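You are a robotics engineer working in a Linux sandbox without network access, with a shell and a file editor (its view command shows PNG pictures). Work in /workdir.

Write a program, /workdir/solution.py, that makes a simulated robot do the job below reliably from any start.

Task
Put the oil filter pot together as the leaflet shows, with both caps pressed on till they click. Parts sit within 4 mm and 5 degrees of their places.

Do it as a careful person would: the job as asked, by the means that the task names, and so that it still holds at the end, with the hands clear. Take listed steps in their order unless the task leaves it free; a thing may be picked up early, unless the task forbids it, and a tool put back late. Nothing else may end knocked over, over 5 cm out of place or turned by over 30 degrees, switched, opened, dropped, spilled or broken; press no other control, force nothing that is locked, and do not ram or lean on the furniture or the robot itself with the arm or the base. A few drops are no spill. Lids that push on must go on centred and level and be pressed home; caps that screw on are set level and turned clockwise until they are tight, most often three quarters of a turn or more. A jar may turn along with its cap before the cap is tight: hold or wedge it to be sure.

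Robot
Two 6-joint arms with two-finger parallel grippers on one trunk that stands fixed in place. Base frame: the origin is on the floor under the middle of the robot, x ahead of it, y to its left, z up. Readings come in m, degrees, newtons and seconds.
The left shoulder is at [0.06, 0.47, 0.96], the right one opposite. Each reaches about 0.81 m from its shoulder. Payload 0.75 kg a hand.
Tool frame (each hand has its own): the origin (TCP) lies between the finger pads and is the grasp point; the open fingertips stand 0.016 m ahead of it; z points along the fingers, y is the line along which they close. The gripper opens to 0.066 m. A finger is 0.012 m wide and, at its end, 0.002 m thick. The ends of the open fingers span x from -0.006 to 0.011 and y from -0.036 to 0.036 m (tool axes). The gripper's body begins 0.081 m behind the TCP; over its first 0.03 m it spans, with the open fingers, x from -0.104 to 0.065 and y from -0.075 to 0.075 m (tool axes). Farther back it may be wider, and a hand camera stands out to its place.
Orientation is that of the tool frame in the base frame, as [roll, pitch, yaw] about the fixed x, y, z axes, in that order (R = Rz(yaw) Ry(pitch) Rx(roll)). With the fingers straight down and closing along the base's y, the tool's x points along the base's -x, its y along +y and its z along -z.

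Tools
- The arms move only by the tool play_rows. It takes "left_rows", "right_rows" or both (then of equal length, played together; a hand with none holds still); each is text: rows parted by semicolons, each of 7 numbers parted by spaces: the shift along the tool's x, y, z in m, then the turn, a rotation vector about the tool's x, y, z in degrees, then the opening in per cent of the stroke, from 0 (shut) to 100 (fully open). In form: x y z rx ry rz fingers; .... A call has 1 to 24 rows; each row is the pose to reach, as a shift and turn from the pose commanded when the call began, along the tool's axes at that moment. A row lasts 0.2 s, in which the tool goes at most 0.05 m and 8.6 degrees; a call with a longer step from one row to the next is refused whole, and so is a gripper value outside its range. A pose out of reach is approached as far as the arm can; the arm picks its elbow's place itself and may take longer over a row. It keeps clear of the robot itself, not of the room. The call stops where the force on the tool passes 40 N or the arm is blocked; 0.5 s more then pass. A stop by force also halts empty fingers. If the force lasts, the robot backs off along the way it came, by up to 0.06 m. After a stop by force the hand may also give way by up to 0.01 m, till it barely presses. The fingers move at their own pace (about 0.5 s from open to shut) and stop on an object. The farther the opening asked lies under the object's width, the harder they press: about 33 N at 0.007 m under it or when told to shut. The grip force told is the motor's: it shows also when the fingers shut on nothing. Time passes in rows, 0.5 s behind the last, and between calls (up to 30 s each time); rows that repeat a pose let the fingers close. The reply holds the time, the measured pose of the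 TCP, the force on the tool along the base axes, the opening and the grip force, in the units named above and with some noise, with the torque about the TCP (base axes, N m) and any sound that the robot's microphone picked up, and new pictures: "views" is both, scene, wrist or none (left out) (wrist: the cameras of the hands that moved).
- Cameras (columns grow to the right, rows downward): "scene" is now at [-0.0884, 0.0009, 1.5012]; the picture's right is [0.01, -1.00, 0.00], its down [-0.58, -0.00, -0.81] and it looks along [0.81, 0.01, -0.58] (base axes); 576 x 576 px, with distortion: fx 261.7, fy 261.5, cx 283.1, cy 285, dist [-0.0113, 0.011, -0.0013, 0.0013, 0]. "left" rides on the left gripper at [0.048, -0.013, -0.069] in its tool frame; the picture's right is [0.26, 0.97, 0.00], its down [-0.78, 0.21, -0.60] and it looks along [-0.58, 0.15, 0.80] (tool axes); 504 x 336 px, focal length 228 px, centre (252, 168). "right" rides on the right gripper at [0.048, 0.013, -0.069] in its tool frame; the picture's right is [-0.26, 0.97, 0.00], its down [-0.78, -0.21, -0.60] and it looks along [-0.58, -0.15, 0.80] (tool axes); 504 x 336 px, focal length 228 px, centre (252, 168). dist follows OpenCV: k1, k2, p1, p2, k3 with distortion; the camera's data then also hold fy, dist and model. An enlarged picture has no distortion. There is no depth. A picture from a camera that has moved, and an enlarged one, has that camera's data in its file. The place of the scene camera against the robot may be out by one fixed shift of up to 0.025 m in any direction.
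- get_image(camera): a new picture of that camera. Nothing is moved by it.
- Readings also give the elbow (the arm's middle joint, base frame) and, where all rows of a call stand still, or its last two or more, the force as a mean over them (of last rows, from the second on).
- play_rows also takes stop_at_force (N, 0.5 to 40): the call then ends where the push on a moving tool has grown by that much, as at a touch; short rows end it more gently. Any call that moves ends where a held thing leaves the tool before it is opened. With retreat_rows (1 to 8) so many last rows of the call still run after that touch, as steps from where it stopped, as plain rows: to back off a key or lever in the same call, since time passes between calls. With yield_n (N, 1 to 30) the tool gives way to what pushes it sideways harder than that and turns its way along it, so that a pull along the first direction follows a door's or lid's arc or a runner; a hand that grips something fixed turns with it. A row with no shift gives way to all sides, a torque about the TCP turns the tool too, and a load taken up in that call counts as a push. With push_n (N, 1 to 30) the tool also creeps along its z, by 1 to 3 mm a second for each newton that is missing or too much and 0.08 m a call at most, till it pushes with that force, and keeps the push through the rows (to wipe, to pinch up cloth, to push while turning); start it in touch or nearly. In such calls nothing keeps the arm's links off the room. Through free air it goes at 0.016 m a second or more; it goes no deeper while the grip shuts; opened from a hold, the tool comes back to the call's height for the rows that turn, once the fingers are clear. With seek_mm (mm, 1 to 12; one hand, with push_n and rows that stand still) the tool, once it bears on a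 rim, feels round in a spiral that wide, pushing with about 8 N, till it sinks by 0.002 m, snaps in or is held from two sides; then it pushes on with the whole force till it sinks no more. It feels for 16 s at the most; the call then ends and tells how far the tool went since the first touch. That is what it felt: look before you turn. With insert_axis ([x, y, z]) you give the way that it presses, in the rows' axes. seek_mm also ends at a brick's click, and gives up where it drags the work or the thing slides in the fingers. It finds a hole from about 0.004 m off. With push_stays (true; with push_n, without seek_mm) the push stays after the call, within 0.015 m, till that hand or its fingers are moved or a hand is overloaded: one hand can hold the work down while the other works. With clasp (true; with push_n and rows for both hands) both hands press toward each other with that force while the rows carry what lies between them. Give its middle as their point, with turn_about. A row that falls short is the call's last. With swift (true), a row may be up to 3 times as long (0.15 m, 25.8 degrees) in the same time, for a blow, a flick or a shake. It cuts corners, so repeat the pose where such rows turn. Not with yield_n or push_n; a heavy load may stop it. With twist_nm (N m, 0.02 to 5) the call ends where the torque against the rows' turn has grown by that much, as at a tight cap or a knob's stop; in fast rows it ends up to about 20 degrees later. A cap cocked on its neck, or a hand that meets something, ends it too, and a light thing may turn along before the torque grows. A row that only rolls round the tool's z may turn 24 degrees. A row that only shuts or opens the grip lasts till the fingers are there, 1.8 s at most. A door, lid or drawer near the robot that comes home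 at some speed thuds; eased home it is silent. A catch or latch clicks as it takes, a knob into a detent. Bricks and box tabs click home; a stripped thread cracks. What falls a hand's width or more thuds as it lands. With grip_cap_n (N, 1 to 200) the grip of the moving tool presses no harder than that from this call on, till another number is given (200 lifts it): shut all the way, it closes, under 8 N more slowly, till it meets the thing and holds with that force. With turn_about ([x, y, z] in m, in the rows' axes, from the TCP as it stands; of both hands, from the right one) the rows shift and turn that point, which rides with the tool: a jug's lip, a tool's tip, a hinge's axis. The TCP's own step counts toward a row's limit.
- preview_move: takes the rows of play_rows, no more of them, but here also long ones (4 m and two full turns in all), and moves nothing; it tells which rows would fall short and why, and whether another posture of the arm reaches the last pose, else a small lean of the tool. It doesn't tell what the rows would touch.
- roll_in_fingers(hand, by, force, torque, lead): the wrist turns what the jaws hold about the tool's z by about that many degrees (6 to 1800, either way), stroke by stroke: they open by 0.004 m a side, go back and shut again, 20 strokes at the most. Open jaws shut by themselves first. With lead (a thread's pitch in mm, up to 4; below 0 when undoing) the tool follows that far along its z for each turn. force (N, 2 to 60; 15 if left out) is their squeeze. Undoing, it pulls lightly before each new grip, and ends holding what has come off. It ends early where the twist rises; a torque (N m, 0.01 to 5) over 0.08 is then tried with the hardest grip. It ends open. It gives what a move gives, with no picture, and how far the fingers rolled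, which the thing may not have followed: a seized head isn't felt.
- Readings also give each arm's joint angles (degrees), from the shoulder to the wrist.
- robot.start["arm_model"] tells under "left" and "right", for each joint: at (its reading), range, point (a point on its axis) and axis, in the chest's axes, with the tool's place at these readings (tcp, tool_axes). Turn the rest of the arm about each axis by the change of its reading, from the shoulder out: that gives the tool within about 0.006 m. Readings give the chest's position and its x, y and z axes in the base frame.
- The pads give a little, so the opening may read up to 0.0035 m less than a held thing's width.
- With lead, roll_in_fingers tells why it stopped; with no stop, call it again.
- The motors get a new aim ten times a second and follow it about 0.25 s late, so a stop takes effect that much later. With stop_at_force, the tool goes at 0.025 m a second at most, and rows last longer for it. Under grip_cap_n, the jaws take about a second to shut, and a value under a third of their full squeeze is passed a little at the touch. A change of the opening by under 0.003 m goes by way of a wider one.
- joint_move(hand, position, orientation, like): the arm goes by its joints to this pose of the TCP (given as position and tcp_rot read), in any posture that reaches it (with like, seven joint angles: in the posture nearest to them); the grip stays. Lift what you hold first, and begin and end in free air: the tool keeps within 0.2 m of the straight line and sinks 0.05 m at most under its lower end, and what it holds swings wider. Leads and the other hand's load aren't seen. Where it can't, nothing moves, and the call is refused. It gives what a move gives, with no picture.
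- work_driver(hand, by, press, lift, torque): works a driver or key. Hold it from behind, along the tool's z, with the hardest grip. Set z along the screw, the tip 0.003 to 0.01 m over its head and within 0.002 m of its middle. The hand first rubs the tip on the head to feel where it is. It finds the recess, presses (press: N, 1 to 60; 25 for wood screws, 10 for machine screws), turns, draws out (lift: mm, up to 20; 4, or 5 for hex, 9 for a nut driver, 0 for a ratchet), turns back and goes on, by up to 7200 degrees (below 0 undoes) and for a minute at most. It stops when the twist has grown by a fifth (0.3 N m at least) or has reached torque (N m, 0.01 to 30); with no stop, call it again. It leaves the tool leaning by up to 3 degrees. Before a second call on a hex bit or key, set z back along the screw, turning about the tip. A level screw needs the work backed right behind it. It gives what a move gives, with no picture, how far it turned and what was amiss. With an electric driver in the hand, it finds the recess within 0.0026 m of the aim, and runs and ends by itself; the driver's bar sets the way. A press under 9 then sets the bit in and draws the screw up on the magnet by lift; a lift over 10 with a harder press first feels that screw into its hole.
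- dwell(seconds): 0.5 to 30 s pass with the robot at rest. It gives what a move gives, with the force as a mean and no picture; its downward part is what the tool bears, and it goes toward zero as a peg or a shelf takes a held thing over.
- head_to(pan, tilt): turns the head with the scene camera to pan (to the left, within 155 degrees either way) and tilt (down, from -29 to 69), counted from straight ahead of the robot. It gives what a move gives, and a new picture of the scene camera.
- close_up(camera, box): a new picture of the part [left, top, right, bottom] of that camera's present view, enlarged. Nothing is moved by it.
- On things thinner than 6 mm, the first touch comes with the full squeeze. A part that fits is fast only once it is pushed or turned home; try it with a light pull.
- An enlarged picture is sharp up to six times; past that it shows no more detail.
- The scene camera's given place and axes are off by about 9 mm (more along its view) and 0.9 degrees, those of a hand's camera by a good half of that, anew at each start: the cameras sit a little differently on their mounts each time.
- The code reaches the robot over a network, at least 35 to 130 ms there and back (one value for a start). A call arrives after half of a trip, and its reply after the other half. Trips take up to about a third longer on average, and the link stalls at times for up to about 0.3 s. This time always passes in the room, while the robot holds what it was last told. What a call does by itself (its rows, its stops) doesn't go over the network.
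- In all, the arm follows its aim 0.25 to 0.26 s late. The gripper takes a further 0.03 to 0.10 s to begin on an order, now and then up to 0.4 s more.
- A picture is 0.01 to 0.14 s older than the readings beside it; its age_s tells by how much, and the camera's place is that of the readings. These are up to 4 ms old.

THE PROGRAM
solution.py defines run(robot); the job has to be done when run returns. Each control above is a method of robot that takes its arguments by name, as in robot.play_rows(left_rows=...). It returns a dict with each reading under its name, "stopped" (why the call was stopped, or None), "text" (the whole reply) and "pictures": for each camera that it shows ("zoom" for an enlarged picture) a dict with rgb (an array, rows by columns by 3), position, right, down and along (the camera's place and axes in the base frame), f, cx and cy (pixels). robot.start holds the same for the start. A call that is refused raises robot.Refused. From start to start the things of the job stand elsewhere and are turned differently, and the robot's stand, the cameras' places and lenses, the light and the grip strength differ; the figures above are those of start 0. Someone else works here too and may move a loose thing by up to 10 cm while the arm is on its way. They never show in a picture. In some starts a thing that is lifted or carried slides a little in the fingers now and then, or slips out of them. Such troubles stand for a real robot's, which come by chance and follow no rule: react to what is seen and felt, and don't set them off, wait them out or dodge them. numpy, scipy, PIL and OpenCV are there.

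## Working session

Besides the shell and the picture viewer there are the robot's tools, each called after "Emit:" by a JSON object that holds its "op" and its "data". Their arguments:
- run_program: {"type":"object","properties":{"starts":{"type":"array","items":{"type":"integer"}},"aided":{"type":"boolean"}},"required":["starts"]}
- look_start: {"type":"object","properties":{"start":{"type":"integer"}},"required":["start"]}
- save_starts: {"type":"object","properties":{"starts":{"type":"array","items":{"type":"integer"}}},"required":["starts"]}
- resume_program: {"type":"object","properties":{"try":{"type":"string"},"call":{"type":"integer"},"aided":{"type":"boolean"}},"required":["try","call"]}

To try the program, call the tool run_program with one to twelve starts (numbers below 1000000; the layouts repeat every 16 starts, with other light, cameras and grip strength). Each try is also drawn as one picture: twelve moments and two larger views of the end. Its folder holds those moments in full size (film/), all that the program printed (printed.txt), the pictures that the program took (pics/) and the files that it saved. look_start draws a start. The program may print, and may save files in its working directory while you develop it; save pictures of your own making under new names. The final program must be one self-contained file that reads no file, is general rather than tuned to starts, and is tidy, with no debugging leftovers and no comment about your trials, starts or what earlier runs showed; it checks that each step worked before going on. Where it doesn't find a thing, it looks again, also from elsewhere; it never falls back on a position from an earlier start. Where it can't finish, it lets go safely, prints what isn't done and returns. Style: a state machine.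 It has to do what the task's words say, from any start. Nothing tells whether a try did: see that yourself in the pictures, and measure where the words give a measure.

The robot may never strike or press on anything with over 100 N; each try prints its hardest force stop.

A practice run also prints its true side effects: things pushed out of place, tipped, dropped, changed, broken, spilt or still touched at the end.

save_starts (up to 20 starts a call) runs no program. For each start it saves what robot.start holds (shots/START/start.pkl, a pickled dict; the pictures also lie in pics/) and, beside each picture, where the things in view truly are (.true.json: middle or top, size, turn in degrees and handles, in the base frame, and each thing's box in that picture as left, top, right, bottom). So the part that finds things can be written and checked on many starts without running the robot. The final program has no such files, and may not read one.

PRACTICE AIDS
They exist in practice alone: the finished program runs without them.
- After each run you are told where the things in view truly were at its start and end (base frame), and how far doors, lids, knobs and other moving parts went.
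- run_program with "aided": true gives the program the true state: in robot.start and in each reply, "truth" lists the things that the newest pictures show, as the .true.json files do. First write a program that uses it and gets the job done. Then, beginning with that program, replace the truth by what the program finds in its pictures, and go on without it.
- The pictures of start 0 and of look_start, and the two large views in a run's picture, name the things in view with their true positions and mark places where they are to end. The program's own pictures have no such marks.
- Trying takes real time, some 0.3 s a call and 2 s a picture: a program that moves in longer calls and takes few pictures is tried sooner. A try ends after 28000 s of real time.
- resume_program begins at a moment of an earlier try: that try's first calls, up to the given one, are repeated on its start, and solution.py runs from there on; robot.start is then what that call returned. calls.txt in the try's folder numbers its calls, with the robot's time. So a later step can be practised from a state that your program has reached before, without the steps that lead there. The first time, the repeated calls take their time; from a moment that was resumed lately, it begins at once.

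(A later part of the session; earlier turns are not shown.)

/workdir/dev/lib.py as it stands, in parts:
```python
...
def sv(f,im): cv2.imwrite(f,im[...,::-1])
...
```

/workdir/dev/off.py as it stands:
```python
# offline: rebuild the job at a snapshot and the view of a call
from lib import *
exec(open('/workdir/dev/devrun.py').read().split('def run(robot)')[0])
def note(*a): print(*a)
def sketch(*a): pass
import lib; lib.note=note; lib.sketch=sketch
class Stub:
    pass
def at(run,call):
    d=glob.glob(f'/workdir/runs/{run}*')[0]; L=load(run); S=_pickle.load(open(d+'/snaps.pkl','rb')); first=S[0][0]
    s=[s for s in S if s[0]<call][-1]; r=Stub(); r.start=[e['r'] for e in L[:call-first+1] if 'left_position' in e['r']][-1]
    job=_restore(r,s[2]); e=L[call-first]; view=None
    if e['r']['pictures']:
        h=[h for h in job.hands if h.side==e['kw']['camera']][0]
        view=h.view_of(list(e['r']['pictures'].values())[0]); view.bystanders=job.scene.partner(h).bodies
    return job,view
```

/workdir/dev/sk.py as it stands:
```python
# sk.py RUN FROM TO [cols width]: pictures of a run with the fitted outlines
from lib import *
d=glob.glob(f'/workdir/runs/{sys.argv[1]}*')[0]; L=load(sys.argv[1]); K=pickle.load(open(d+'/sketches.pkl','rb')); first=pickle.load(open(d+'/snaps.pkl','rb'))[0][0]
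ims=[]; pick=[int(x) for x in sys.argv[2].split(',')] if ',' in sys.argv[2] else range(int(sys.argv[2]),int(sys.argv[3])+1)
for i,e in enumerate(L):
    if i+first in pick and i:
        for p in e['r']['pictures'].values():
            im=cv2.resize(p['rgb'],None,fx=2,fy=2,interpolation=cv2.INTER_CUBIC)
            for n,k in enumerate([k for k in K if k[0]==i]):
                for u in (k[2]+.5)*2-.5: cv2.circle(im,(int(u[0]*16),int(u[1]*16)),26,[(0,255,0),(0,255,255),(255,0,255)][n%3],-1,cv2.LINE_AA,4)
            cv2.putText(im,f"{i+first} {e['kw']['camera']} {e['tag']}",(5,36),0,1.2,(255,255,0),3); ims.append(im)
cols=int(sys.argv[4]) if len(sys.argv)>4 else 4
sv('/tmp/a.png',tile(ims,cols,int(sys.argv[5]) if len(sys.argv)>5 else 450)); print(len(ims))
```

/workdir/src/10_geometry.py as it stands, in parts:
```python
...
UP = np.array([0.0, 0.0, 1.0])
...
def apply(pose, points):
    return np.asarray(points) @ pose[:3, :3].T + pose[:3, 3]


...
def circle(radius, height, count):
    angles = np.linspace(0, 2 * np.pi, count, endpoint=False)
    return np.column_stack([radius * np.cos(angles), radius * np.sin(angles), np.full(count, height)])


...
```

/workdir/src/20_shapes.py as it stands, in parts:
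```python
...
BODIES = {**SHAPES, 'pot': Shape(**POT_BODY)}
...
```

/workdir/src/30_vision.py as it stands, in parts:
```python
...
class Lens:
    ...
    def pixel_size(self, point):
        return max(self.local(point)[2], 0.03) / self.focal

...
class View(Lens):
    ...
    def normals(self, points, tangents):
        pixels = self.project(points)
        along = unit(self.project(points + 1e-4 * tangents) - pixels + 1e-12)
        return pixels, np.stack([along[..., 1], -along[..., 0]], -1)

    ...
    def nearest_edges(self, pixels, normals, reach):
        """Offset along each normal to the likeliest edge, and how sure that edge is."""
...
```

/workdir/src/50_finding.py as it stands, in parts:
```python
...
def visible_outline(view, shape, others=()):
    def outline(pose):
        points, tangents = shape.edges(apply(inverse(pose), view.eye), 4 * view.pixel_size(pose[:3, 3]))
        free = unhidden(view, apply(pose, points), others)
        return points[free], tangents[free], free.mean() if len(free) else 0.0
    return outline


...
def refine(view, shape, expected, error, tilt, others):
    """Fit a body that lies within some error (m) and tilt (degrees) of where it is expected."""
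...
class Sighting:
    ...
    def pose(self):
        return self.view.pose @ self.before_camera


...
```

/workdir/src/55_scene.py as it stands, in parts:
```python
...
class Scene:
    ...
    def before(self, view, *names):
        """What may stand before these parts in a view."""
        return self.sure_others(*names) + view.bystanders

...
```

```bash
cd /workdir && cat dev/nt.sh dev/why.py dev/devrun.py dev/mk.sh; sed -n 1,110p runs/023*/notes.txt | cut -c1-220
```

```text
#!/bin/bash
# nt.sh RUN: the gist of a run's notes
cut -c1-190 /workdir/runs/$1*/notes.txt | grep -v ' go \|nudged\|^[0-9]*    \| face \|== \(CHOOSE\|APPROACH\|GRASP\|CARRY\|INSERT\|RELEASE\|INSPECT\|PRESS\|ALIGN\)'
# why.py RUN CALL NAME [near]: why a part was or wasn't recognised
from off import *
job,v=at(sys.argv[1],int(sys.argv[2])); S=job.scene; n=sys.argv[3]
old=Scene.accepts
def acc(s,view,name,fit):
    p=paint_of(view,name,fit.pose,s.before(view,name)); r=old(s,view,name,fit)
    print('  ',fit.pose[:3,3].round(3),round(tilt_of(fit.pose),1),view.project(fit.pose[:3,3]).round(),'%.2f %.2f %.2f'%(fit.support,fit.least,fit.seen),p and ((p[0]/s.wood[view.hand.side]).round(2),round(p[1],2)),r); return r
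Scene.accepts=acc
print(S.place(n) if n in S.poses else None)
if len(sys.argv)>4: print(S.pinpoint(v,n,S.poses[n]))
else: S.recognise(v,n)


# ---- development wrapper (not part of the final program)
import pickle as _pickle, base64 as _b64, time as _time, traceback as _tb
np.set_printoptions(suppress=True, linewidth=200, legacy='1.25')
class Recorder:
    def __init__(s, robot):
        s._r = robot; s.start = robot.start; s.Refused = robot.Refused; s.log = []; s.truth = {}; s.tag = None; s.notes = []; s.snaps = []; s.sketches = []
        s._note('start', {}, robot.start)
    def _note(s, name, kw, r):
        r = dict(r); r['pictures'] = {c: {**{k: v for k, v in p.items() if k != 'rgb'}, 'png': cv2.imencode('.png', p['rgb'])[1]} for c, p in (r.get('pictures') or {}).items()}
        s.log.append(dict(name=name, kw=kw, r=r, tag=s.tag))
        if r.get('heard'): note('HEARD', r['heard'])
        for k in r:
            if 'reach' in k: note('REACH', k, r[k])
    def __getattr__(s, name):
        def call(**kw):
            r = getattr(s._r, name)(**kw); s._note(name, kw, r); return r
        return call
    def save(s):
        _pickle.dump(s.log, open('log.pkl', 'wb')); _pickle.dump(s.snaps, open('snaps.pkl', 'wb')); _pickle.dump(s.sketches, open('sketches.pkl', 'wb'))
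        open('notes.txt', 'w').write('\n'.join(s.notes) + '\n')
_rec = None
_first = 0
def note(*a):
    if _rec: _rec.notes.append('%d ' % (len(_rec.log) - 1 + _first) + ' '.join(map(str, a)))
def sketch(view, name, fit, others):
    p = visible_outline(view, BODIES[name], others)(fit.pose)[0]
    _rec.sketches.append((len(_rec.log) - 1, name, view.project(apply(fit.pose, p)), fit.pose, view.pose))
def _freeze(x):
    if isinstance(x, Hand): return ('hand', x.side)
    if isinstance(x, Plan): return ('plan', {k: _freeze(v) for k, v in vars(x).items()})
    if isinstance(x, list): return [_freeze(v) for v in x]
    if isinstance(x, Fit): return ('fit', vars(x))
    if isinstance(x, tuple): return ('tuple', [_freeze(v) for v in x])
    if isinstance(x, Counter): return ('counter', {(str(k[0]), k[1]): v for k, v in x.items()})
    if isinstance(x, Exception): return str(x)
    return x
def _thaw(x, job):
    if isinstance(x, list): return [_thaw(v, job) for v in x]
    if isinstance(x, tuple) and x and isinstance(x[0], str):
        if x[0] == 'fit': return Fit(**x[1])
        if x[0] == 'tuple': return tuple(_thaw(v, job) for v in x[1])
        if x[0] == 'hand': return next(h for h in job.hands if h.side == x[1])
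        if x[0] == 'plan': return Plan(**{k: _thaw(v, job) for k, v in x[1].items()})
        if x[0] == 'counter': return Counter({(State[k[0][6:]] if k[0].startswith('State.') else k[0], k[1]): v for k, v in x[1].items()})
    return x
def _snap(job):
    return _pickle.dumps(dict(job={k: _freeze(v) for k, v in vars(job).items() if k not in ('hands', 'scene', 'link')},
        scene={k: v for k, v in vars(job.scene).items() if k not in ('hands', 'surveyed')}, link=dict(sounds=job.link.sounds, holds=job.link.holds),
        hands=[{k: v for k, v in vars(h).items() if k != 'link'} for h in job.hands]))
def _restore(robot, blob):
    d = _pickle.loads(blob); start = robot.start
    robot.start = {**start, 'pictures': {s: dict(position=[0, 0, 0], right=[1, 0, 0], down=[0, 1, 0], along=[0, 0, 1]) for s in ('left', 'right')}}
    job = Job(robot)
    for h, v in zip(job.hands, d['hands']): vars(h).update(v)
    vars(job.scene).update(d['scene']); vars(job.link).update(d['link']); vars(job).update({k: _thaw(v, job) for k, v in d['job'].items()})
    return job
def run(robot):
    global _rec, _first
    _rec = Recorder(robot); t0 = _time.time()
    try:
        if 'RESUME' in globals():
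            _first, state, blob, readings = _pickle.loads(_b64.b64decode(RESUME)); state = State[state]
            if 'left_position' not in _rec.start: _rec.start = {**readings, **_rec.start}
            job = _restore(_rec, blob)
        else: job, state = Job(_rec), State.CALIBRATE
        while state is not State.DONE:
            _rec.tag = state.name; _rec.snaps.append((len(_rec.log) - 1 + _first, state.name, _snap(job), {k: v for k, v in job.link.readings.items() if k != 'pictures'}))
            note('==', state.name, '%.0fs cpu %.0f' % (_time.time() - t0, _time.process_time()))
            if 'STOP' in globals() and STOP(job, state): break
            state = job.step(state)
        note('END', job.trouble)
    except Exception:
        note(_tb.format_exc()); raise
    finally: _rec.save()
#!/bin/bash
# usage: mk.sh [-r RUN CALL [STATE]] [extra.py ...]
cd /workdir; : > /tmp/resume.py
if [ "$1" = "-r" ]; then python3 - "$2" "$3" > /tmp/resume.py <<'P'
import sys,glob,pickle,base64
S=pickle.load(open(glob.glob(f'/workdir/runs/{sys.argv[1]}*')[0]+'/snaps.pkl','rb'))
c,_,st=sys.argv[2].partition(':')
s=[s for s in S if s[0]==int(c) and (not st or s[1]==st)][0]; print('RESUME = %r'%base64.b64encode(pickle.dumps(s))); print('resume',s[:2],file=sys.stderr)
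P
shift 3; fi
cat src/*.py "$@" /tmp/resume.py dev/devrun.py > solution.py; python3 -c "import ast;ast.parse(open('solution.py').read())"
0 == CALIBRATE 0s cpu 1
6 == SURVEY 13s cpu 1
25 spout 304 0.39 -0.03
25 votes support disc 5 1.48
25 votes felt ring 9 0.81
25 votes cartridge 5 1.11
25 votes clamp cap 9 0.34
25 votes spout cap 4 1.21
25 {'pot': [493.0, 127.0, 926.0], 'strainer': [544.0, -101.0, 926.0], 'bowl': [502.0, 564.0, 926.0], 'lid': [494.0, -288.0, 926.0], 'support disc': [458.0, 314.0, 929.0], 'felt ring': [634.0, 373.0, 928.0], 'cartridge': 
25 == CHOOSE 74s cpu 26
25 == SEARCH 74s cpu 26
25 search clamp cap left 0.62 0.78 [0.64 0.13 0.94]
25 go left 1 21
29 closely left clamp cap [-1.5  2.2  1.7  2.2  1.2]
29 == CHOOSE 100s cpu 27
29 PLAN support disc left False 4.6 lean 0 [568. 457. 926.]
29 == APPROACH 117s cpu 43
29 go left 1 17
31 closely left support disc [-0.2 -1.7 -2.5  0.9 -0.7]
31 == GRASP 135s cpu 44
35 down False [-0.5  0.1  2.8] 0.0526 True
36 == SET_DOWN 144s cpu 44
36 go left 3 3
39 set down False [ 0.7  0.1 -1. ] 0.0526
41 == CHOOSE 158s cpu 44
41 PLAN cartridge left False 5.0 lean 5 [609. 516. 926.]
41 == APPROACH 162s cpu 48
41 go left 2 1
44 closely left cartridge [ 1.6 -0.9 -1.  -1.5  1.2]
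44 == GRASP 177s cpu 48
48 down False [0.3 0.  2.9] 0.0515 True
49 == SET_DOWN 188s cpu 48
49 go left 2 2
54 set down True [ 0.1  0.6 -1.7] 0.0515
56 == CHOOSE 215s cpu 49
56 PLAN spout cap left False 8.1 lean 5 [488. 438. 926.]
56 == APPROACH 219s cpu 52
56 go left 1 13
59 closely left spout cap [-2.7  0.4  0.4  1.3  2.7]
59 == GRASP 232s cpu 53
63 down False [ 0.2 -0.3  0.8] 0.022 True
64 == SET_DOWN 248s cpu 53
64 go left 1 6
67 set down True [1.1 0.2 1.2] 0.022
69 == CHOOSE 257s cpu 53
69 PLAN pot left False 0.5 lean 15 [509. 302. 926.]
69 == APPROACH 261s cpu 57
69 go left 2 3
71 closely left pot [-2.6 -2.5  0.7 -0.6  0.4]
71 == GRASP 274s cpu 57
76 down False [-0.5  0.3  0.9] 0.0029 True
76 == SLIDE_POT 281s cpu 57
77 slid None [-1.7 -4.1  4.8] 0.0029
78 slid [-1.4 -1.9  0.9] 0.0029
80 == CHOOSE 304s cpu 57
80 == SEARCH 304s cpu 57
80 search pot left 0.77 0.9 [0.54 0.27 1.05]
80 go left 1 13
82 search pot left 0.77 0.89 [0.55 0.27 1.05]
83 search pot left 0.72 0.97 [0.56 0.11 1.05]
83 go left 1 21
86 closely left pot [-3.1 -3.3  1.7 -0.8  0.4]
86 face left 0.59 0.92
86 go left 1 21
88 spout 302 0.26 -0.07
88 == CHOOSE 341s cpu 62
88 PLAN pot left False 0.1 lean 0 [509. 302. 926.]
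88 == APPROACH 346s cpu 67
88 go left 1 21
90 closely left pot [10.8  5.3 -1.3 -0.7 -0.9]
90 == CHOOSE 354s cpu 67
90 PLAN pot left False 0.1 lean 0 [509. 302. 926.]
90 == APPROACH 358s cpu 71
90 go left 1 18
92 closely left pot [-0.1  0.4  0.3 -0.   0. ]
92 == GRASP 364s cpu 71
96 down False [-0.6 -0.8  3.6] 0.0029 True
96 == SLIDE_POT 370s cpu 71
97 slid None [-2.4 -2.5  4.6] 0.0032
98 slid [-0. -3. -1.] 0.0029
100 == CHOOSE 379s cpu 71
100 == SEARCH 379s cpu 71
100 search pot left 0.78 0.87 [0.54 0.27 1.05]
100 go left 1 16
102 search pot left 0.78 0.89 [0.55 0.27 1.05]
103 search pot left 0.72 0.97 [0.56 0.11 1.05]
103 go left 1 21
106 closely left pot [-0.9 -0.6 -0.  -0.3  0.3]
106 face left 0.59 0.92
106 go left 1 21
108 spout 312 0.21 -0.07
108 == CHOOSE 401s cpu 77
108 PLAN pot left False 0.1 lean 0 [509. 302. 926.]
108 == APPROACH 407s cpu 83
108 go left 1 21
110 closely left pot [10.4  5.5 -1.3 -0.5 -0.9]
110 == CHOOSE 418s cpu 84
110 PLAN clamp cap left False 14.5 lean 45 [485. 158. 926.]
110 == APPROACH 424s cpu 89
110 go left 3 2
113 closely left clamp cap [-3.  -3.3 -4.5  0.1  0.6]
113 == GRASP 439s cpu 90
120 down False [ 0.6 -0.2 -3.3] 0.0328 True
121 == SET_DOWN 456s cpu 90
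121 go left 1 2
124 set down False [ 2.3 -0.8  1.5] 0.0328
126 == CHOOSE 472s cpu 90
126 PLAN pot left False 0.1 lean 0 [509. 302. 926.]
126 == APPROACH 476s cpu 94
126 go left 3 2
```

```bash
cd /workdir && export OMP_NUM_THREADS=1 OPENBLAS_NUM_THREADS=1; sed -n 110,160p runs/023*/notes.txt | cut -c1-220; cd dev; cat off.py; python3 why.py 023 82 pot; python3 why.py 023 83 pot; python3 why.py 023 85 pot; python3 sk.py 023 82,83,85,86,88,90 0 3 504
```

```text
126 go left 3 2
128 closely left pot [ 0.4 -1.8  0.3 -0.3  0.1]
128 == GRASP 489s cpu 95
133 down False [-0.9 -0.  -2. ] 0.0022 True
133 == SLIDE_POT 501s cpu 95
134 slid None [2.3 0.3 3.3] 0.0022
135 slid [-1.3  0.5 -0.1] 0.0022
137 == CHOOSE 516s cpu 95
137 == SEARCH 516s cpu 95
137 search pot left 0.77 0.88 [0.54 0.27 1.05]
137 go left 1 14
140 closely left pot [-0.3  3.6  2.2  0.9 -0.3]
140 face left 0.58 0.86
140 go left 1 21
142 spout 298 0.11 0.02
142 == CHOOSE 528s cpu 98
142 PLAN bowl left True 1.5 lean 5 [511. 303. 985.]
142 == APPROACH 530s cpu 99
142 go left 1 11
144 closely left bowl [ 1.9  3.2  0.2 -0.1 -0. ]
144 == GRASP 537s cpu 99
148 down False [0.7 0.1 2. ] 0.0112 True
149 == CARRY 548s cpu 99
149 go left 3 6
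150 face right 0.12 0.77
150 go right 1 21
151 == ALIGN 561s cpu 99
152    left bowl sup 0.72 0.59 seen 0.26 [ 1.3  0.4 -1.1  0.1 -0.6]
152    left pot sup 0.00 0.00 seen 0.00 [0. 0. 0. 0. 0.]
153    right bowl sup 0.63 0.62 seen 0.87 [2.6 0.3 2.9 0.8 0.5]
153    right pot sup 0.72 0.53 seen 0.83 [-6.2 -1.9  2.2  0.4  0.9]
153 measured [0, 0, 1] [ 22.1 -11.1   0. ] 157.8 1.7
156    left bowl sup 0.64 0.52 seen 0.26 [-0.2 -0.2  0.1 -0.1  0. ]
156    left pot sup 0.00 0.00 seen 0.00 [0. 0. 0. 0. 0.]
157    right bowl sup 0.70 0.60 seen 0.86 [-0.5 -1.7  4.8  0.7  1.1]
157    right pot sup 0.73 0.57 seen 0.67 [-0.7  1.2  2.7 -0.   0.4]
157 measured [0, 0, 1] [-1.2  2.3 -0. ] 131.0 1.0
157 == INSERT 572s cpu 101
158 inserted False 57.9 56.5 [6.0, -1.8, 0.9] [-0.1 -0.9  0. ] False
158 == RELEASE 582s cpu 101
160 == INSPECT 586s cpu 101
162    left bowl sup 0.87 0.79 seen 0.72 [-0.1  1.1 -0.8  0.1 -0.2]
162    left pot sup 0.00 0.00 seen 0.00 [0. 0. 0. 0. 0.]
163    right bowl sup 0.85 0.81 seen 0.82 [1.2 2.8 3.4 1.2 0.8]
163    right pot sup 0.82 0.69 seen 0.31 [ 1.5  4.9 -0.   0.6  0.9]
163 measured [0, 0, 1] [ 0.8  0.9 -0. ] 58.5 0.4
163 SITS bowl False False
163 == CHOOSE 590s cpu 101
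163 PLAN bowl left True 1.5 lean 5 [511. 303. 985.]
163 == APPROACH 591s cpu 103
163 go left 1 10
# offline: rebuild the job at a snapshot and the view of a call
from lib import *
exec(open('/workdir/dev/devrun.py').read().split('def run(robot)')[0])
def note(*a): print(*a)
def sketch(*a): pass
import lib; lib.note=note; lib.sketch=sketch
class Stub:
    pass
def at(run,call):
    d=glob.glob(f'/workdir/runs/{run}*')[0]; L=load(run); S=_pickle.load(open(d+'/snaps.pkl','rb')); first=S[0][0]
    s=[s for s in S if s[0]<call][-1]; r=Stub(); r.start=[e['r'] for e in L[:call-first+1] if 'left_position' in e['r']][-1]
    job=_restore(r,s[2]); e=L[call-first]; view=None
    if e['r']['pictures']:
        h=[h for h in job.hands if h.side==e['kw']['camera']][0]
        view=h.view_of(list(e['r']['pictures'].values())[0]); view.bystanders=job.scene.partner(h).bodies
    return job,view
[0.50632762 0.29723578 0.926     ]
   [0.508 0.295 0.926] 1.1 [271.  -8.] 0.43 0.37 0.81 None False
   [0.714 0.247 0.916] 2.5 [241. 114.] 0.24 0.11 1.00 (array([0.67, 0.39, 0.43]), 0.34) False
   [0.7   0.191 0.92 ] 6.2 [209. 108.] 0.16 0.10 0.99 (array([0.49, 0.43, 0.5 ]), 0.1) False
   [0.702 0.263 0.922] 5.5 [249. 113.] 0.23 0.04 1.00 (array([0.25, 0.24, 0.25]), 0.15) False
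   [0.725 0.089 0.914] 2.4 [161. 110.] 0.27 0.08 0.59 (array([0.32, 0.35, 0.37]), 0.19) False
[0.50632762 0.29723578 0.926     ]
   [0.507 0.294 0.926] 0.9 [270.  -9.] 0.43 0.40 0.81 None False
   [0.716 0.246 0.915] 2.6 [241. 114.] 0.24 0.10 1.00 (array([0.57, 0.37, 0.4 ]), 0.27) False
   [0.697 0.192 0.921] 6.4 [209. 108.] 0.18 0.11 0.99 (array([0.47, 0.42, 0.5 ]), 0.11) False
   [0.705 0.26  0.921] 5.8 [247. 114.] 0.24 0.02 1.00 (array([0.17, 0.15, 0.14]), 0.14) False
   [0.685 0.107 0.92 ] 8.7 [160.  99.] 0.32 0.04 0.65 (array([0.4 , 0.42, 0.48]), 0.11) False
[0.50632762 0.29723578 0.926     ]
   [0.5   0.293 0.925] 0.6 [446.   1.] 0.61 0.53 0.48 (array([0.79, 0.16, 0.09]), 0.16) True
   [0.716 0.007 0.912] 0.3 [224. 104.] 0.28 0.18 1.00 (array([0.39, 0.42, 0.47]), 0.13) False
   [0.64  0.006 0.926] 10.5 [216.  81.] 0.28 0.16 1.00 (array([0.42, 0.45, 0.52]), 0.67) False
   [ 0.663 -0.009  0.922] 8.5 [211.  88.] 0.27 0.17 1.00 (array([0.41, 0.45, 0.53]), 0.25) False
   [0.701 0.014 0.92 ] 7.1 [225. 102.] 0.28 0.16 1.00 (array([0.32, 0.35, 0.37]), 0.15) False
6
```

View /tmp/a.png

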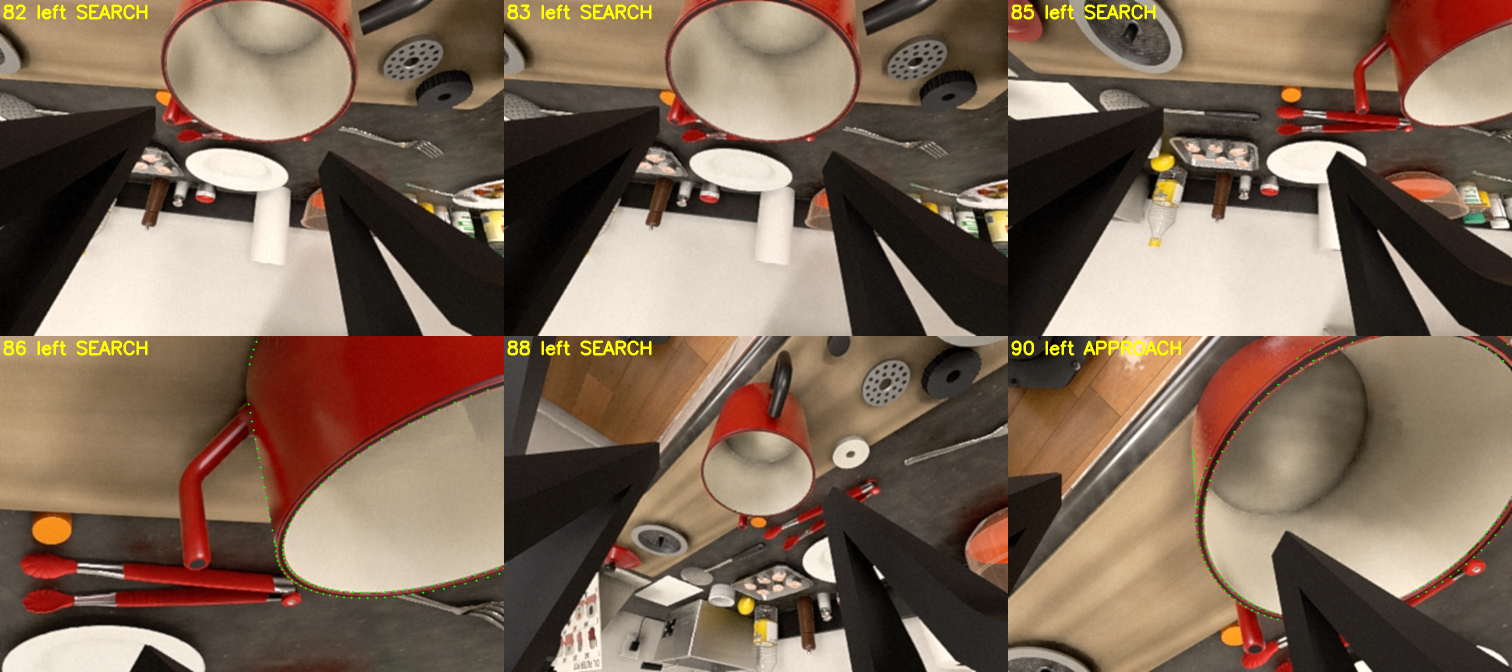

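```bash
cd /workdir && cat src/30_vision.py; grep -n "'pot'" -A8 src/20_shapes.py | head -60; cat dev/rim.py
```

```text
# ---------------------------------------------------------------- pictures

def camera_pose(picture):
    u, _, vt = np.linalg.svd(np.column_stack([picture['right'], picture['down'], picture['along']]))
    return frame(picture['position'], u @ vt)


class Lens:
    """A pinhole camera at some pose, with a mask of what its own fingers hide."""

    def __init__(self, focal, centre, size, pose):
        self.focal, self.centre, self.size, self.pose = focal, np.array(centre), np.array(size), pose
        self.hidden = np.zeros(self.size[::-1], np.uint8)

    @property
    def eye(self):
        return self.pose[:3, 3]

    def local(self, points):
        return (points - self.eye) @ self.pose[:3, :3]

    def project(self, points):
        p = self.local(points)
        return self.centre + self.focal * p[..., :2] / np.maximum(p[..., 2:], 1e-3)

    def pixel_size(self, point):
        return max(self.local(point)[2], 0.03) / self.focal

    def frames(self, pixels, border=3):
        return ((pixels > border) & (pixels < self.size - 1 - border)).all(-1)

    def index(self, pixels):
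        pixels = np.clip(np.rint(pixels), 0, self.size - 1).astype(np.int32)
        return pixels[..., 1], pixels[..., 0]

    def shows(self, pixels):
        return self.frames(pixels) & (self.hidden[self.index(pixels)] == 0)

    def hide(self, corners, margin=3):
        """Mask the convex body with these corners."""
        corners = corners[self.local(corners)[:, 2] > 0.004]
        if len(corners) > 2:
            hull = cv2.convexHull(np.clip(self.project(corners), -20000, 20000).astype(np.int32))
            cv2.fillConvexPoly(self.hidden, hull, 1)
            cv2.polylines(self.hidden, [hull], True, 1, 2 * margin + 1)


class View(Lens):
    """A hand's picture, with its colour gradients."""

    BINS = 12

    def __init__(self, picture, pose, hand, joints):
        self.rgb, self.hand, self.joints = picture['rgb'], hand, joints
        super().__init__(picture['f'], (picture['cx'] - 0.5, picture['cy'] - 0.5), self.rgb.shape[1::-1], pose)
        tone = cv2.GaussianBlur(np.sqrt(self.rgb.astype(np.float32) / 255 + 0.02), (0, 0), 1.1)
        self.gx = cv2.Sobel(tone, cv2.CV_32F, 1, 0, scale=1 / 8)
        self.gy = cv2.Sobel(tone, cv2.CV_32F, 0, 1, scale=1 / 8)
        self.grain = max(0.002, float(np.percentile(np.sqrt((self.gx ** 2 + self.gy ** 2).sum(2))[::3, ::3], 35)))
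        self.bystanders = []
        self._maps = {}

    @property
    def tool(self):
        return self.pose @ inverse(self.hand.mount)

    def coarse(self, point, pixel):
        """The view with no finer pixels than this at a point."""
        share = self.pixel_size(point) / max(pixel, 1e-9)
        if share > 0.9:
            return self
        rgb = cv2.resize(self.rgb, None, fx=share, fy=share, interpolation=cv2.INTER_AREA)
        cx, cy = (self.centre + 0.5) * share
        view = View(dict(rgb=rgb, f=self.focal * share, cx=cx, cy=cy), self.pose, self.hand, self.joints)
        view.hidden = cv2.resize(self.hidden, rgb.shape[1::-1], interpolation=cv2.INTER_NEAREST)
        view.bystanders = self.bystanders
        return view

    def normals(self, points, tangents):
        pixels = self.project(points)
        along = unit(self.project(points + 1e-4 * tangents) - pixels + 1e-12)
        return pixels, np.stack([along[..., 1], -along[..., 0]], -1)

    def colours(self, points):
        pixels = self.project(points)
        return self.rgb[self.index(pixels[self.shows(pixels)])].astype(float)

    def strength(self, slope):
        """How surely a gradient of this size is an edge, from 0 to 1."""
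        excess = np.maximum(slope - 2 * self.grain, 0)
        return excess / (excess + 2 * self.grain)

    def edge_maps(self, slack):
        """For each direction, a map of the edges that lie within some pixels."""
        if slack not in self._maps:
            xx, yy, xy = (self.gx ** 2).sum(2), (self.gy ** 2).sum(2), (self.gx * self.gy).sum(2)
            direction, slope = 0.5 * np.arctan2(2 * xy, xx - yy), np.sqrt(xx + yy)
            u, v = np.meshgrid(*(np.arange(n, dtype=np.float32) for n in self.size))
            du, dv = np.cos(direction), np.sin(direction)
            crest = np.ones(slope.shape, bool)
            for side in (1, -1):
                crest &= slope >= cv2.remap(slope, u + side * du, v + side * dv, cv2.INTER_LINEAR)
            sure = self.strength(slope) * crest * (self.hidden == 0)
            sure[:2] = sure[-2:] = sure[:, :2] = sure[:, -2:] = 0
            maps = []
            for k in range(self.BINS):
                agree = np.clip((np.cos(2 * (direction - k * np.pi / self.BINS)) - 0.7) / 0.2, 0, 1)
                near = cv2.dilate((sure * agree).astype(np.float32), np.ones((2 * slack + 1,) * 2, np.uint8))
                near = cv2.GaussianBlur(near, (0, 0), 0.4 + 0.4 * slack)
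                maps.append(near - 0.7 * cv2.blur(near, (8 * slack + 9,) * 2))
            self._maps[slack] = np.stack(maps)
        return self._maps[slack]

    def edge_scores(self, points, tangents, shifts, slack):
        """How well an outline lies on edges after each of the shifts."""
        maps = self.edge_maps(slack)
        normals = self.normals(points + shifts.mean(0), tangents)[1]
        bins = np.rint(np.arctan2(normals[:, 1], normals[:, 0]) / np.pi * self.BINS).astype(int) % self.BINS
        offsets = (bins * maps[0].size).astype(np.int32)
        points, scores = self.local(points).astype(np.float32), []
        for chunk in np.array_split((shifts @ self.pose[:3, :3]).astype(np.float32), len(shifts) // 500 + 1):
            scale = np.float32(self.focal) / np.maximum(points[:, 2] + chunk[:, 2:], np.float32(1e-3))
            u, v = (np.clip((points[:, k] + chunk[:, k, None]) * scale + np.float32(self.centre[k] + 0.5),
                            0, float(self.size[k] - 1)).astype(np.int32) for k in (0, 1))
            scores.append(maps.take(offsets + v * int(self.size[0]) + u).mean(1))
        return np.concatenate(scores)

    def nearest_edges(self, pixels, normals, reach):
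        """Offset along each normal to the likeliest edge, and how sure that edge is."""
        steps = span(reach, 0.5)
        grid = (pixels[:, None] + steps[:, None] * normals[:, None]).astype(np.float32)
        gx, gy = (cv2.remap(g, grid[..., 0], grid[..., 1], cv2.INTER_CUBIC) for g in (self.gx, self.gy))
        nx, ny = normals[:, None, :1], normals[:, None, 1:]
        across = np.linalg.norm(gx * nx + gy * ny, axis=2)
        along = np.linalg.norm(gy * nx - gx * ny, axis=2)[:, 1:-1]
        before, middle, after = across[:, :-2], across[:, 1:-1], across[:, 2:]
        sure = self.strength(middle) * ((middle > before) & (middle >= after) & (middle > 2 * along))
        best = (np.arange(len(pixels)), (sure * np.exp(-2 * (steps[1:-1] / reach) ** 2)).argmax(1))
        bend = np.minimum(before[best] - 2 * middle[best] + after[best], -1e-9)
        return steps[1:-1][best[1]] + np.clip(0.25 * (before[best] - after[best]) / bend, -0.25, 0.25), sure[best]


@dataclass
class Fit:
    """A body's pose in a picture. support is the share of its visible outline that lies on edges, least that share in
    the weakest direction, and seen the share of the outline that is visible."""
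    pose: np.ndarray
    support: float = 0.0
    seen: float = 0.0
    covariance: np.ndarray = None
    least: float = 0.0

    @property
    def score(self):
        return self.support * np.sqrt(self.seen)


def fit_outline(view, outline, start, expected, spread, reaches):
    """Move a body until its outline lies on the picture's edges.

    outline(pose) gives the visible edge points and their directions in the body's frame, and the share of the
    whole outline that they make up. spread is how far the pose may lie from the expected one (m, degrees).
    """
    pose, stiffness = start.copy(), np.diag(1 / np.asarray(spread, float) ** 2)
    for reach in reaches:
        points, tangents, seen = outline(pose)
        if len(points) < 12:
            return Fit(pose)
        pixels, normals = view.normals(apply(pose, points), tangents @ pose[:3, :3].T)
        offsets, sure = view.nearest_edges(pixels, normals, reach)
        targets = pixels + offsets[:, None] * normals
        for _ in range(4):
            world = apply(pose, points)
            local = view.local(world)
            errors = ((view.project(world) - targets) * normals).sum(1)
            slant = -(normals * local[:, :2]).sum(1) / local[:, 2]
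            pull = (np.column_stack([normals, slant]) * view.focal / local[:, 2:]) @ view.pose[:3, :3].T
            jacobian = np.hstack([pull, np.radians(np.cross(world - pose[:3, 3], pull))])
            weights = sure / (1 + (errors / max(0.5, reach / 4)) ** 2) * min(1, 60 / len(points)) / 0.5 ** 2
            away = np.r_[pose[:3, 3] - expected[:3, 3], turn_vector(pose[:3, :3] @ expected[:3, :3].T)]
            covariance = np.linalg.inv(jacobian.T @ (weights[:, None] * jacobian) + stiffness)
            step = -covariance @ (jacobian.T @ (weights * errors) + stiffness @ away)
            pose = frame(pose[:3, 3] + step[:3], turn(step[3:]) @ pose[:3, :3])
    borne = np.minimum(1.6 * sure, 1) * np.exp(-(errors / 1.2) ** 2)
    facing = (normals @ circle(1, 0, 24)[:12, :2].T) ** 4 + 1e-3
    return Fit(pose, borne.mean(), seen, covariance, (borne @ facing / facing.sum(0)).min())


def peaks(places, scores, count, apart):
    """The best-scoring places, no two of them close together."""
    chosen, left = [], np.argsort(-scores)[:20000]
    while len(left) and len(chosen) < count:
        chosen.append(left[0])
        left = left[np.linalg.norm(places[left] - places[left[0]], axis=1) > apart]
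    return chosen
122:    'pot': Shape(**POT_BODY, tubes=POT_TUBES),
123-    'bowl': Shape([(0, 0), (53, 0), (60.5, 34), (60.5, 69), (69, 69), (69, 72), (58.1, 72), (58.1, 34), (51, 4), (6, 4),
124-                   (6, 46), (4, 52.3), (0, 52.3)], [(69, 72), (58.1, 72), (51, 4), (4, 52.3), (53, 0)], [(6, 8, 42)]),
125-    'support disc': ring(9),
126-    'felt ring': ring(10),
127-    'cartridge': ring(18, 0.85),
128-    'clamp cap': cap(17, 14),
129-    'strainer': Shape([(0, 0), (53, 0), (56.5, 13.5), (69, 13.5), (69, 16.5), (53.8, 16.5), (51, 2), (6.7, 2), (6.7, 30),
130-                       (0, 30)], [(69, 16.5), (53.8, 16.5), (10.9, 2)], [(6.7, 5, 27)]),
--
138:BODIES = {**SHAPES, 'pot': Shape(**POT_BODY)}
139-# The room that a part may take up once it has been moved.
140-ROAMING = {name: cap(shape.extent / MM + 100, shape.height / MM) for name, shape in SHAPES.items()}
141-
142-# A finger's sections in the tool frame: z, least and most x, and how far its two faces lie outside the opening.
143-FINGER = np.array([(16, -2, 8, 0, 2.5), (-20, -14, 15.5, 3, 16), (-36, -19, 19, 4, 24), (-46, -25, 27, 6, 27),
144-                   (-56, -28, 26, 7, 27), (-81, -20, 12, 8, 28)]) * MM
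145-# The boxes of the hand's body: rail, camera, housing and wrist.
146-HAND_BOXES = np.array([[(-30, 35), (-75, 75), (-112, -81)], [(36, 65), (-27, 27), (-88, -58)],
from off import *
def sk(run,call,name):
    d=glob.glob(f'/workdir/runs/{run}*')[0]; K=pickle.load(open(d+'/sketches.pkl','rb')); job,v=at(run,call)
    k=[k for k in K if k[0]==call and k[1]==name][0]; v.pose=k[4]; return job,v,k[3]
if __name__=='__main__':
    rows=[]
    for run,c in (('021',41),('019',30),('019',48),('022',60),('022',77),('021',54)):
        job,v,P=sk(run,c,'pot')
        # unwrap the top plane round the rim
        a=np.radians(np.arange(0,360,.25)); e=apply(inverse(P),v.eye); a=a+np.arctan2(e[1],e[0])-np.pi/2; r=np.arange(54,76,.1)*MM
        pts=np.stack([r[:,None]*np.cos(a),r[:,None]*np.sin(a),0*a+0*r[:,None]+.1245],-1); u=v.project(apply(P,pts)).astype(np.float32)
        im=cv2.remap(v.rgb,u[...,0],u[...,1],cv2.INTER_CUBIC); im=(255*(im/255)**.7).astype(np.uint8)
        for (rr,z),col in zip(SHAPES['pot'].rims[:2],((0,255,0),(0,255,255))):
            q=np.stack([rr*np.cos(a),rr*np.sin(a),0*a+z],-1); q=e+(q-e)*((.1245-e[2])/(z-e[2])); rq=np.hypot(q[:,0],q[:,1])
            for x in range(0,len(a),12): cv2.circle(im,(x,int((rq[x]/MM-54)*10)),1,col,-1)
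        cv2.putText(im,f'{run}:{c} elev {np.degrees(np.arctan2(e[2]-.1245,np.hypot(*e[:2]))):.0f} px {v.pixel_size(P[:3,3]+UP*.12)*1000:.2f}',(5,20),0,.6,(255,255,0),2); rows.append(im)
    sv('/tmp/a.png',np.vstack(rows))
```

```bash
cd /workdir && sed -n 1,125p src/20_shapes.py
```

```text
# ---------------------------------------------------------------- shapes of the parts and of the hands

# Distances beyond this one all count the same.
FAR = 0.04


class Body:
    """A solid that lies within a ball round its middle. Points are given in its own frame."""

    middle, ball = np.zeros(3), 0.0

    def distance(self, points):
        raise NotImplementedError

    def blocks(self, points, eyes, slack, step=1.2 * MM):
        """Which points the body hides from an eye, or each from its own."""
        lengths = np.linalg.norm(eyes - points, axis=1)
        rays, to_middle = (eyes - points) / lengths[:, None], self.middle - points
        nearest = (to_middle * rays).sum(1)
        near = ((to_middle ** 2).sum(1) - nearest ** 2 < self.ball ** 2) & (nearest > -self.ball)
        steps = np.clip(nearest[near, None] + span(self.ball, step), 0, lengths[near, None])
        blocked = np.zeros(len(points), bool)
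        blocked[near] = (self.distance(points[near, None] + steps[..., None] * rays[near, None]) < slack).any(1)
        return blocked


class Shape(Body):
    """A turned body, given in mm from the middle of its foot.

    profile is its section as (radius, height), rims are its circular edges, walls its upright cylinder faces as
    (radius, bottom, top), tubes what sticks out of it in its x-z plane as (from, to, radius), ripple the depth
    of the flutes round it, and bead the radius to which its first rim is rolled.
    """

    CELL, BORDER = 0.5 * MM, 0.06

    def __init__(self, profile, rims, walls=(), tubes=(), ripple=0, bead=0):
        profile, self.ripple, self.bead = np.array(profile) * MM, ripple * MM, bead * MM
        self.radius, self.height = profile.max(0)
        self.foot_radius = profile[profile[:, 1] == 0, 0].max()
        self.rims = np.array(rims) * MM
        self.tubes = [(np.array(a) * MM, np.array(b) * MM, r * MM) for a, b, r in tubes]
        self.sides = [(UP * low * MM, UP * high * MM, r * MM) for r, low, high in walls] + self.tubes
        self.extent = max([self.radius] + [np.hypot(*b[:2]) + r for _, b, r in self.tubes])
        self.middle, self.ball = UP * self.height / 2, np.hypot(self.extent, self.height / 2)
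        self.skin = np.vstack([circle(r, z, int(r / 0.002) + 6) for r, z in profile if r > 0.7 * self.radius]
                              + [sample_line(a, b, 6)[0] for a, b, _ in self.tubes])
        cells = (np.array([self.height + 2 * self.BORDER, self.radius + self.BORDER]) / self.CELL).astype(int)
        solid = np.zeros(cells, np.uint8)
        cv2.fillPoly(solid, [np.rint((profile + [0, self.BORDER]) / self.CELL).astype(np.int32)], 1)
        outside, inside = (cv2.distanceTransform(m, cv2.DIST_L2, 5) for m in (1 - solid, solid))
        self.depths = (outside - np.maximum(inside - 1, 0)) * self.CELL

    def distance(self, points):
        """Signed distance from the surface."""
        (rows, columns), x, y, z = self.depths.shape, points[..., 0], points[..., 1], points[..., 2]
        row = np.clip((z + self.BORDER) / self.CELL + 0.5, 0, rows - 1).astype(np.int32)
        column = np.minimum(np.sqrt(x * x + y * y) / self.CELL + 0.5, columns - 1).astype(np.int32)
        distance = self.depths.take(row * columns + column)
        if self.tubes:
            near = (np.abs(y) < FAR) & (np.abs(x) < self.extent + FAR) & (z < self.height + FAR)
            x, y, z, least = x[near], y[near], z[near], distance[near]
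            for (x0, _, z0), (x1, _, z1), radius in ((a.tolist(), b.tolist(), r) for a, b, r in self.tubes):
                share = np.clip(((x - x0) * (x1 - x0) + (z - z0) * (z1 - z0)) / ((x1 - x0) ** 2 + (z1 - z0) ** 2), 0, 1)
                away = np.sqrt((x - x0 - share * (x1 - x0)) ** 2 + y * y + (z - z0 - share * (z1 - z0)) ** 2)
                least = np.minimum(least, away - radius)
            distance[near] = least
        return distance

    def edges(self, eye, spacing):
        """Points on the rims and on the outlines of the round faces as seen from an eye, with their directions."""
        pieces = []
        for radius, height in self.rims:
            angles = np.linspace(0, 2 * np.pi, int(np.clip(2 * np.pi * radius / spacing, 12, 100)), endpoint=False)
            c, s = np.cos(angles), np.sin(angles)
            pieces.append((np.column_stack([radius * c, radius * s, height + 0 * c]), np.column_stack([-s, c, 0 * c])))
        points, tangents = join(pieces + side_lines(self.sides, eye, spacing))
        free = ~self.blocks(points, eye, -0.4 * MM)
        if not self.bead:
            return points[free], tangents[free]
        rolled = np.arange(len(points)) < len(pieces[0][0])
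        core, outward = points - UP * self.bead, unit(np.cross(tangents, eye - points) + 1e-12)
        inner, outer = rolled & free, rolled & free & (outward[:, 2] > -0.2)
        return join([((core - self.bead * outward)[inner], tangents[inner]), ((core + self.bead * outward)[outer], tangents[outer]),
                     (points[free & ~rolled], tangents[free & ~rolled])])


def side_lines(cylinders, eye, spacing):
    """Points and directions along the straight outlines of cylinders, as seen from an eye."""
    pieces = [(np.zeros((0, 3)), np.zeros((0, 3)))]
    for a, b, radius in cylinders:
        axis = unit(b - a)
        toward = eye - a - (eye - a) @ axis * axis
        cosine = radius / np.linalg.norm(toward)
        count = int(min(np.linalg.norm(np.cross(b - a, unit(eye - a))) / spacing, 15))
        for side in (1, -1) if cosine < 0.9 and count else ():
            out = radius * (cosine * unit(toward) + side * np.sqrt(1 - cosine ** 2) * np.cross(axis, unit(toward)))
            pieces.append(sample_line(a + out, b + out, count))
    return pieces


def ring(height, ripple=0):
    radius = 27 - ripple / 2
    return Shape([(7.5, 0), (27, 0), (27, height), (7.5, height)], [(radius, height), (radius, 0), (7.5, height)],
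                 [(radius, 0, height)], ripple=ripple)


def cap(radius, height):
    return Shape([(0, 0), (radius, 0), (radius, height), (0, height)], [(radius - 0.2, height - 0.2), (radius, 0)],
                 [(radius, 0, height)])


SPOUT_OUT, SPOUT_TOP = 105.5, 117
POT_BODY = dict(profile=[(0, 0), (62, 0), (65.7, 3), (65.7, 124.5), (62.4, 124.5), (62.4, 3), (0, 3)],
                rims=[(64.5, 125), (65, 2.5)], walls=[(65.7, 6, 118)], bead=1.5)
POT_TUBES = [((66, 0, 22), (SPOUT_OUT, 0, 55), 7), ((SPOUT_OUT, 0, 55), (SPOUT_OUT, 0, SPOUT_TOP - 6), 7),
             ((-66, 0, 30), (-104, 0, 35), 6.6), ((-108.5, 0, 40), (-108.5, 0, 93), 6.6),
             ((-66, 0, 101), (-102, 0, 101), 6.6)]
SHAPES = {
    'pot': Shape(**POT_BODY, tubes=POT_TUBES),
    'bowl': Shape([(0, 0), (53, 0), (60.5, 34), (60.5, 69), (69, 69), (69, 72), (58.1, 72), (58.1, 34), (51, 4), (6, 4),
                   (6, 46), (4, 52.3), (0, 52.3)], [(69, 72), (58.1, 72), (51, 4), (4, 52.3), (53, 0)], [(6, 8, 42)]),
    'support disc': ring(9),
```

```bash
cd /workdir/dev && export OMP_NUM_THREADS=1 OPENBLAS_NUM_THREADS=1; cat > sup.py <<'E'
from off import *
def show(run,call,name,k=3):
    job,v=at(run,call); S=job.scene; P=S.poses[name]
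    fit=refine(v,BODIES[name],P,0.012,1.5,S.before(v,name))
    p,t,seen=visible_outline(v,BODIES[name],S.before(v,name))(fit.pose)
    u,n=v.normals(apply(fit.pose,p),t@fit.pose[:3,:3].T); o,s=v.nearest_edges(u,n,2)
    b=np.minimum(1.6*s,1)*np.exp(-(o/1.2)**2)
    im=cv2.resize(v.rgb,None,fx=k,fy=k,interpolation=cv2.INTER_CUBIC)
    for q,bb in zip(u,b): cv2.circle(im,tuple(int(x) for x in (q+.5)*k),2,(int(255*(1-bb)),int(255*bb),255*(bb<.3)*1),-1)
    print(run,call,fit.pose[:3,3].round(4),fit.support,fit.least,fit.seen,v.pixel_size(P[:3,3]+UP*.12),v.grain)
    lo=np.maximum((u.min(0)-15)*k,0).astype(int); hi=((u.max(0)+15)*k).astype(int)
    return im[lo[1]:hi[1],lo[0]:hi[0]]
if __name__=='__main__':
    ims=[show('023',c,'pot',3) for c in (82,139,140)]
    H=max(i.shape[0] for i in ims); sv('/tmp/a.png',np.hstack([np.pad(i,((0,H-i.shape[0]),(0,0),(0,0))) for i in ims])[:, :2000])
E
python3 sup.py
```

```text
Traceback (most recent call last):
  File "/workdir/dev/sup.py", line 14, in <module>
    ims=[show('023',c,'pot',3) for c in (82,139,140)]
         ~~~~^^^^^^^^^^^^^^^^^
  File "/workdir/dev/sup.py", line 9, in show
    for q,bb in zip(u,b): cv2.circle(im,tuple(int(x) for x in (q+.5)*k),2,(int(255*(1-bb)),int(255*bb),255*(bb<.3)*1),-1)
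                          ~~~~~~~~~~^^^^^^^^^^^^^^^^^^^^^^^^^^^^^^^^^^^^^^^^^^^^^^^^^^^^^^^^^^^^^^^^^^^^^^^^^^^^^^^^^^^^^
cv2.error: OpenCV(4.12.0) :-1: error: (-5:Bad argument) in function 'circle'
> Overload resolution failed:
>  - Scalar value for argument 'color' is not numeric
>  - Scalar value for argument 'color' is not numeric
```

View /tmp/a.png

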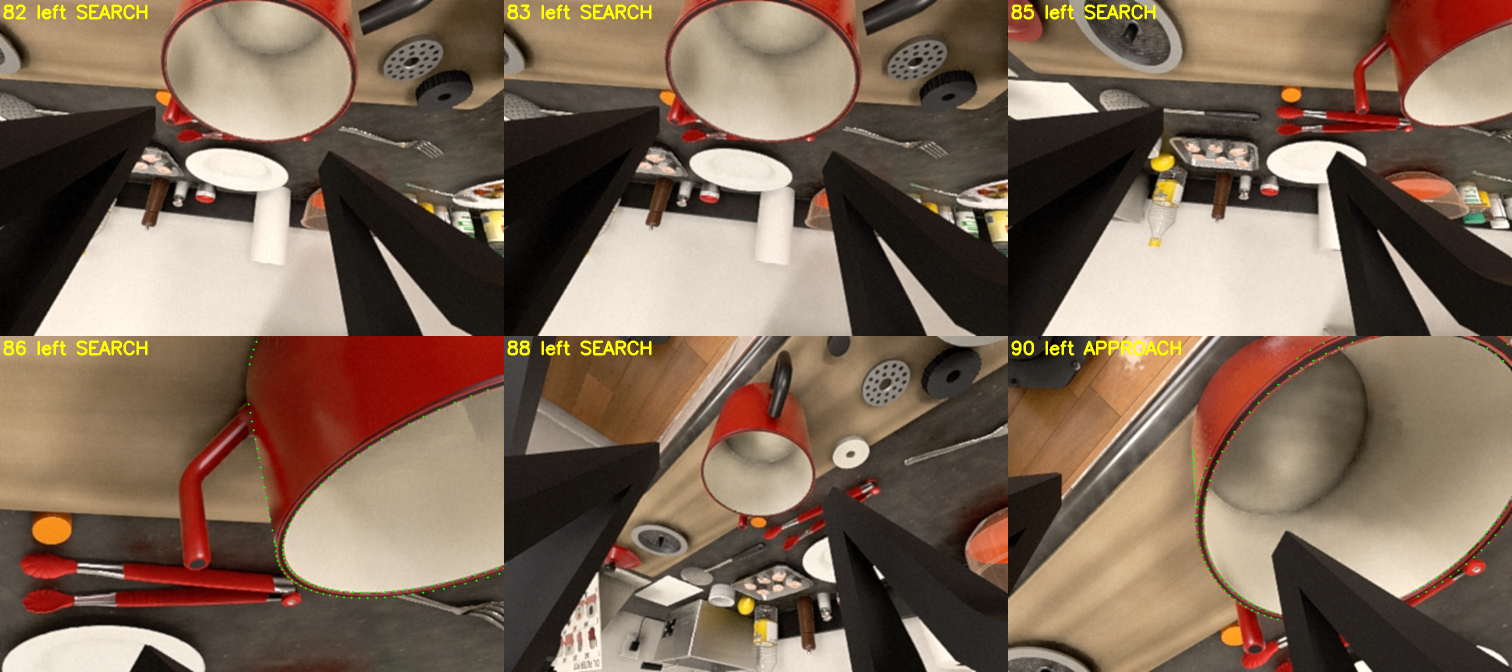

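```bash
cd /workdir/dev && export OMP_NUM_THREADS=1 OPENBLAS_NUM_THREADS=1; sed -i 's/255\*(bb<.3)\*1/int(255*(bb<.3))/' sup.py; python3 sup.py
```

```text
023 82 [0.5072 0.2952 0.9299] 0.7270869214391023 0.6234280936968768 0.8271028037383178 0.0007339948739563429 0.0047710491344332695
023 139 [0.5103 0.3037 0.93  ] 0.6936144020670341 0.606151824666721 0.8525345622119815 0.0007368218284460891 0.004952609073370695
023 140 [0.5108 0.303  0.9292] 0.7436245098911594 0.6953180776442386 0.8577981651376146 0.0004036343044545151 0.004088477231562138
```

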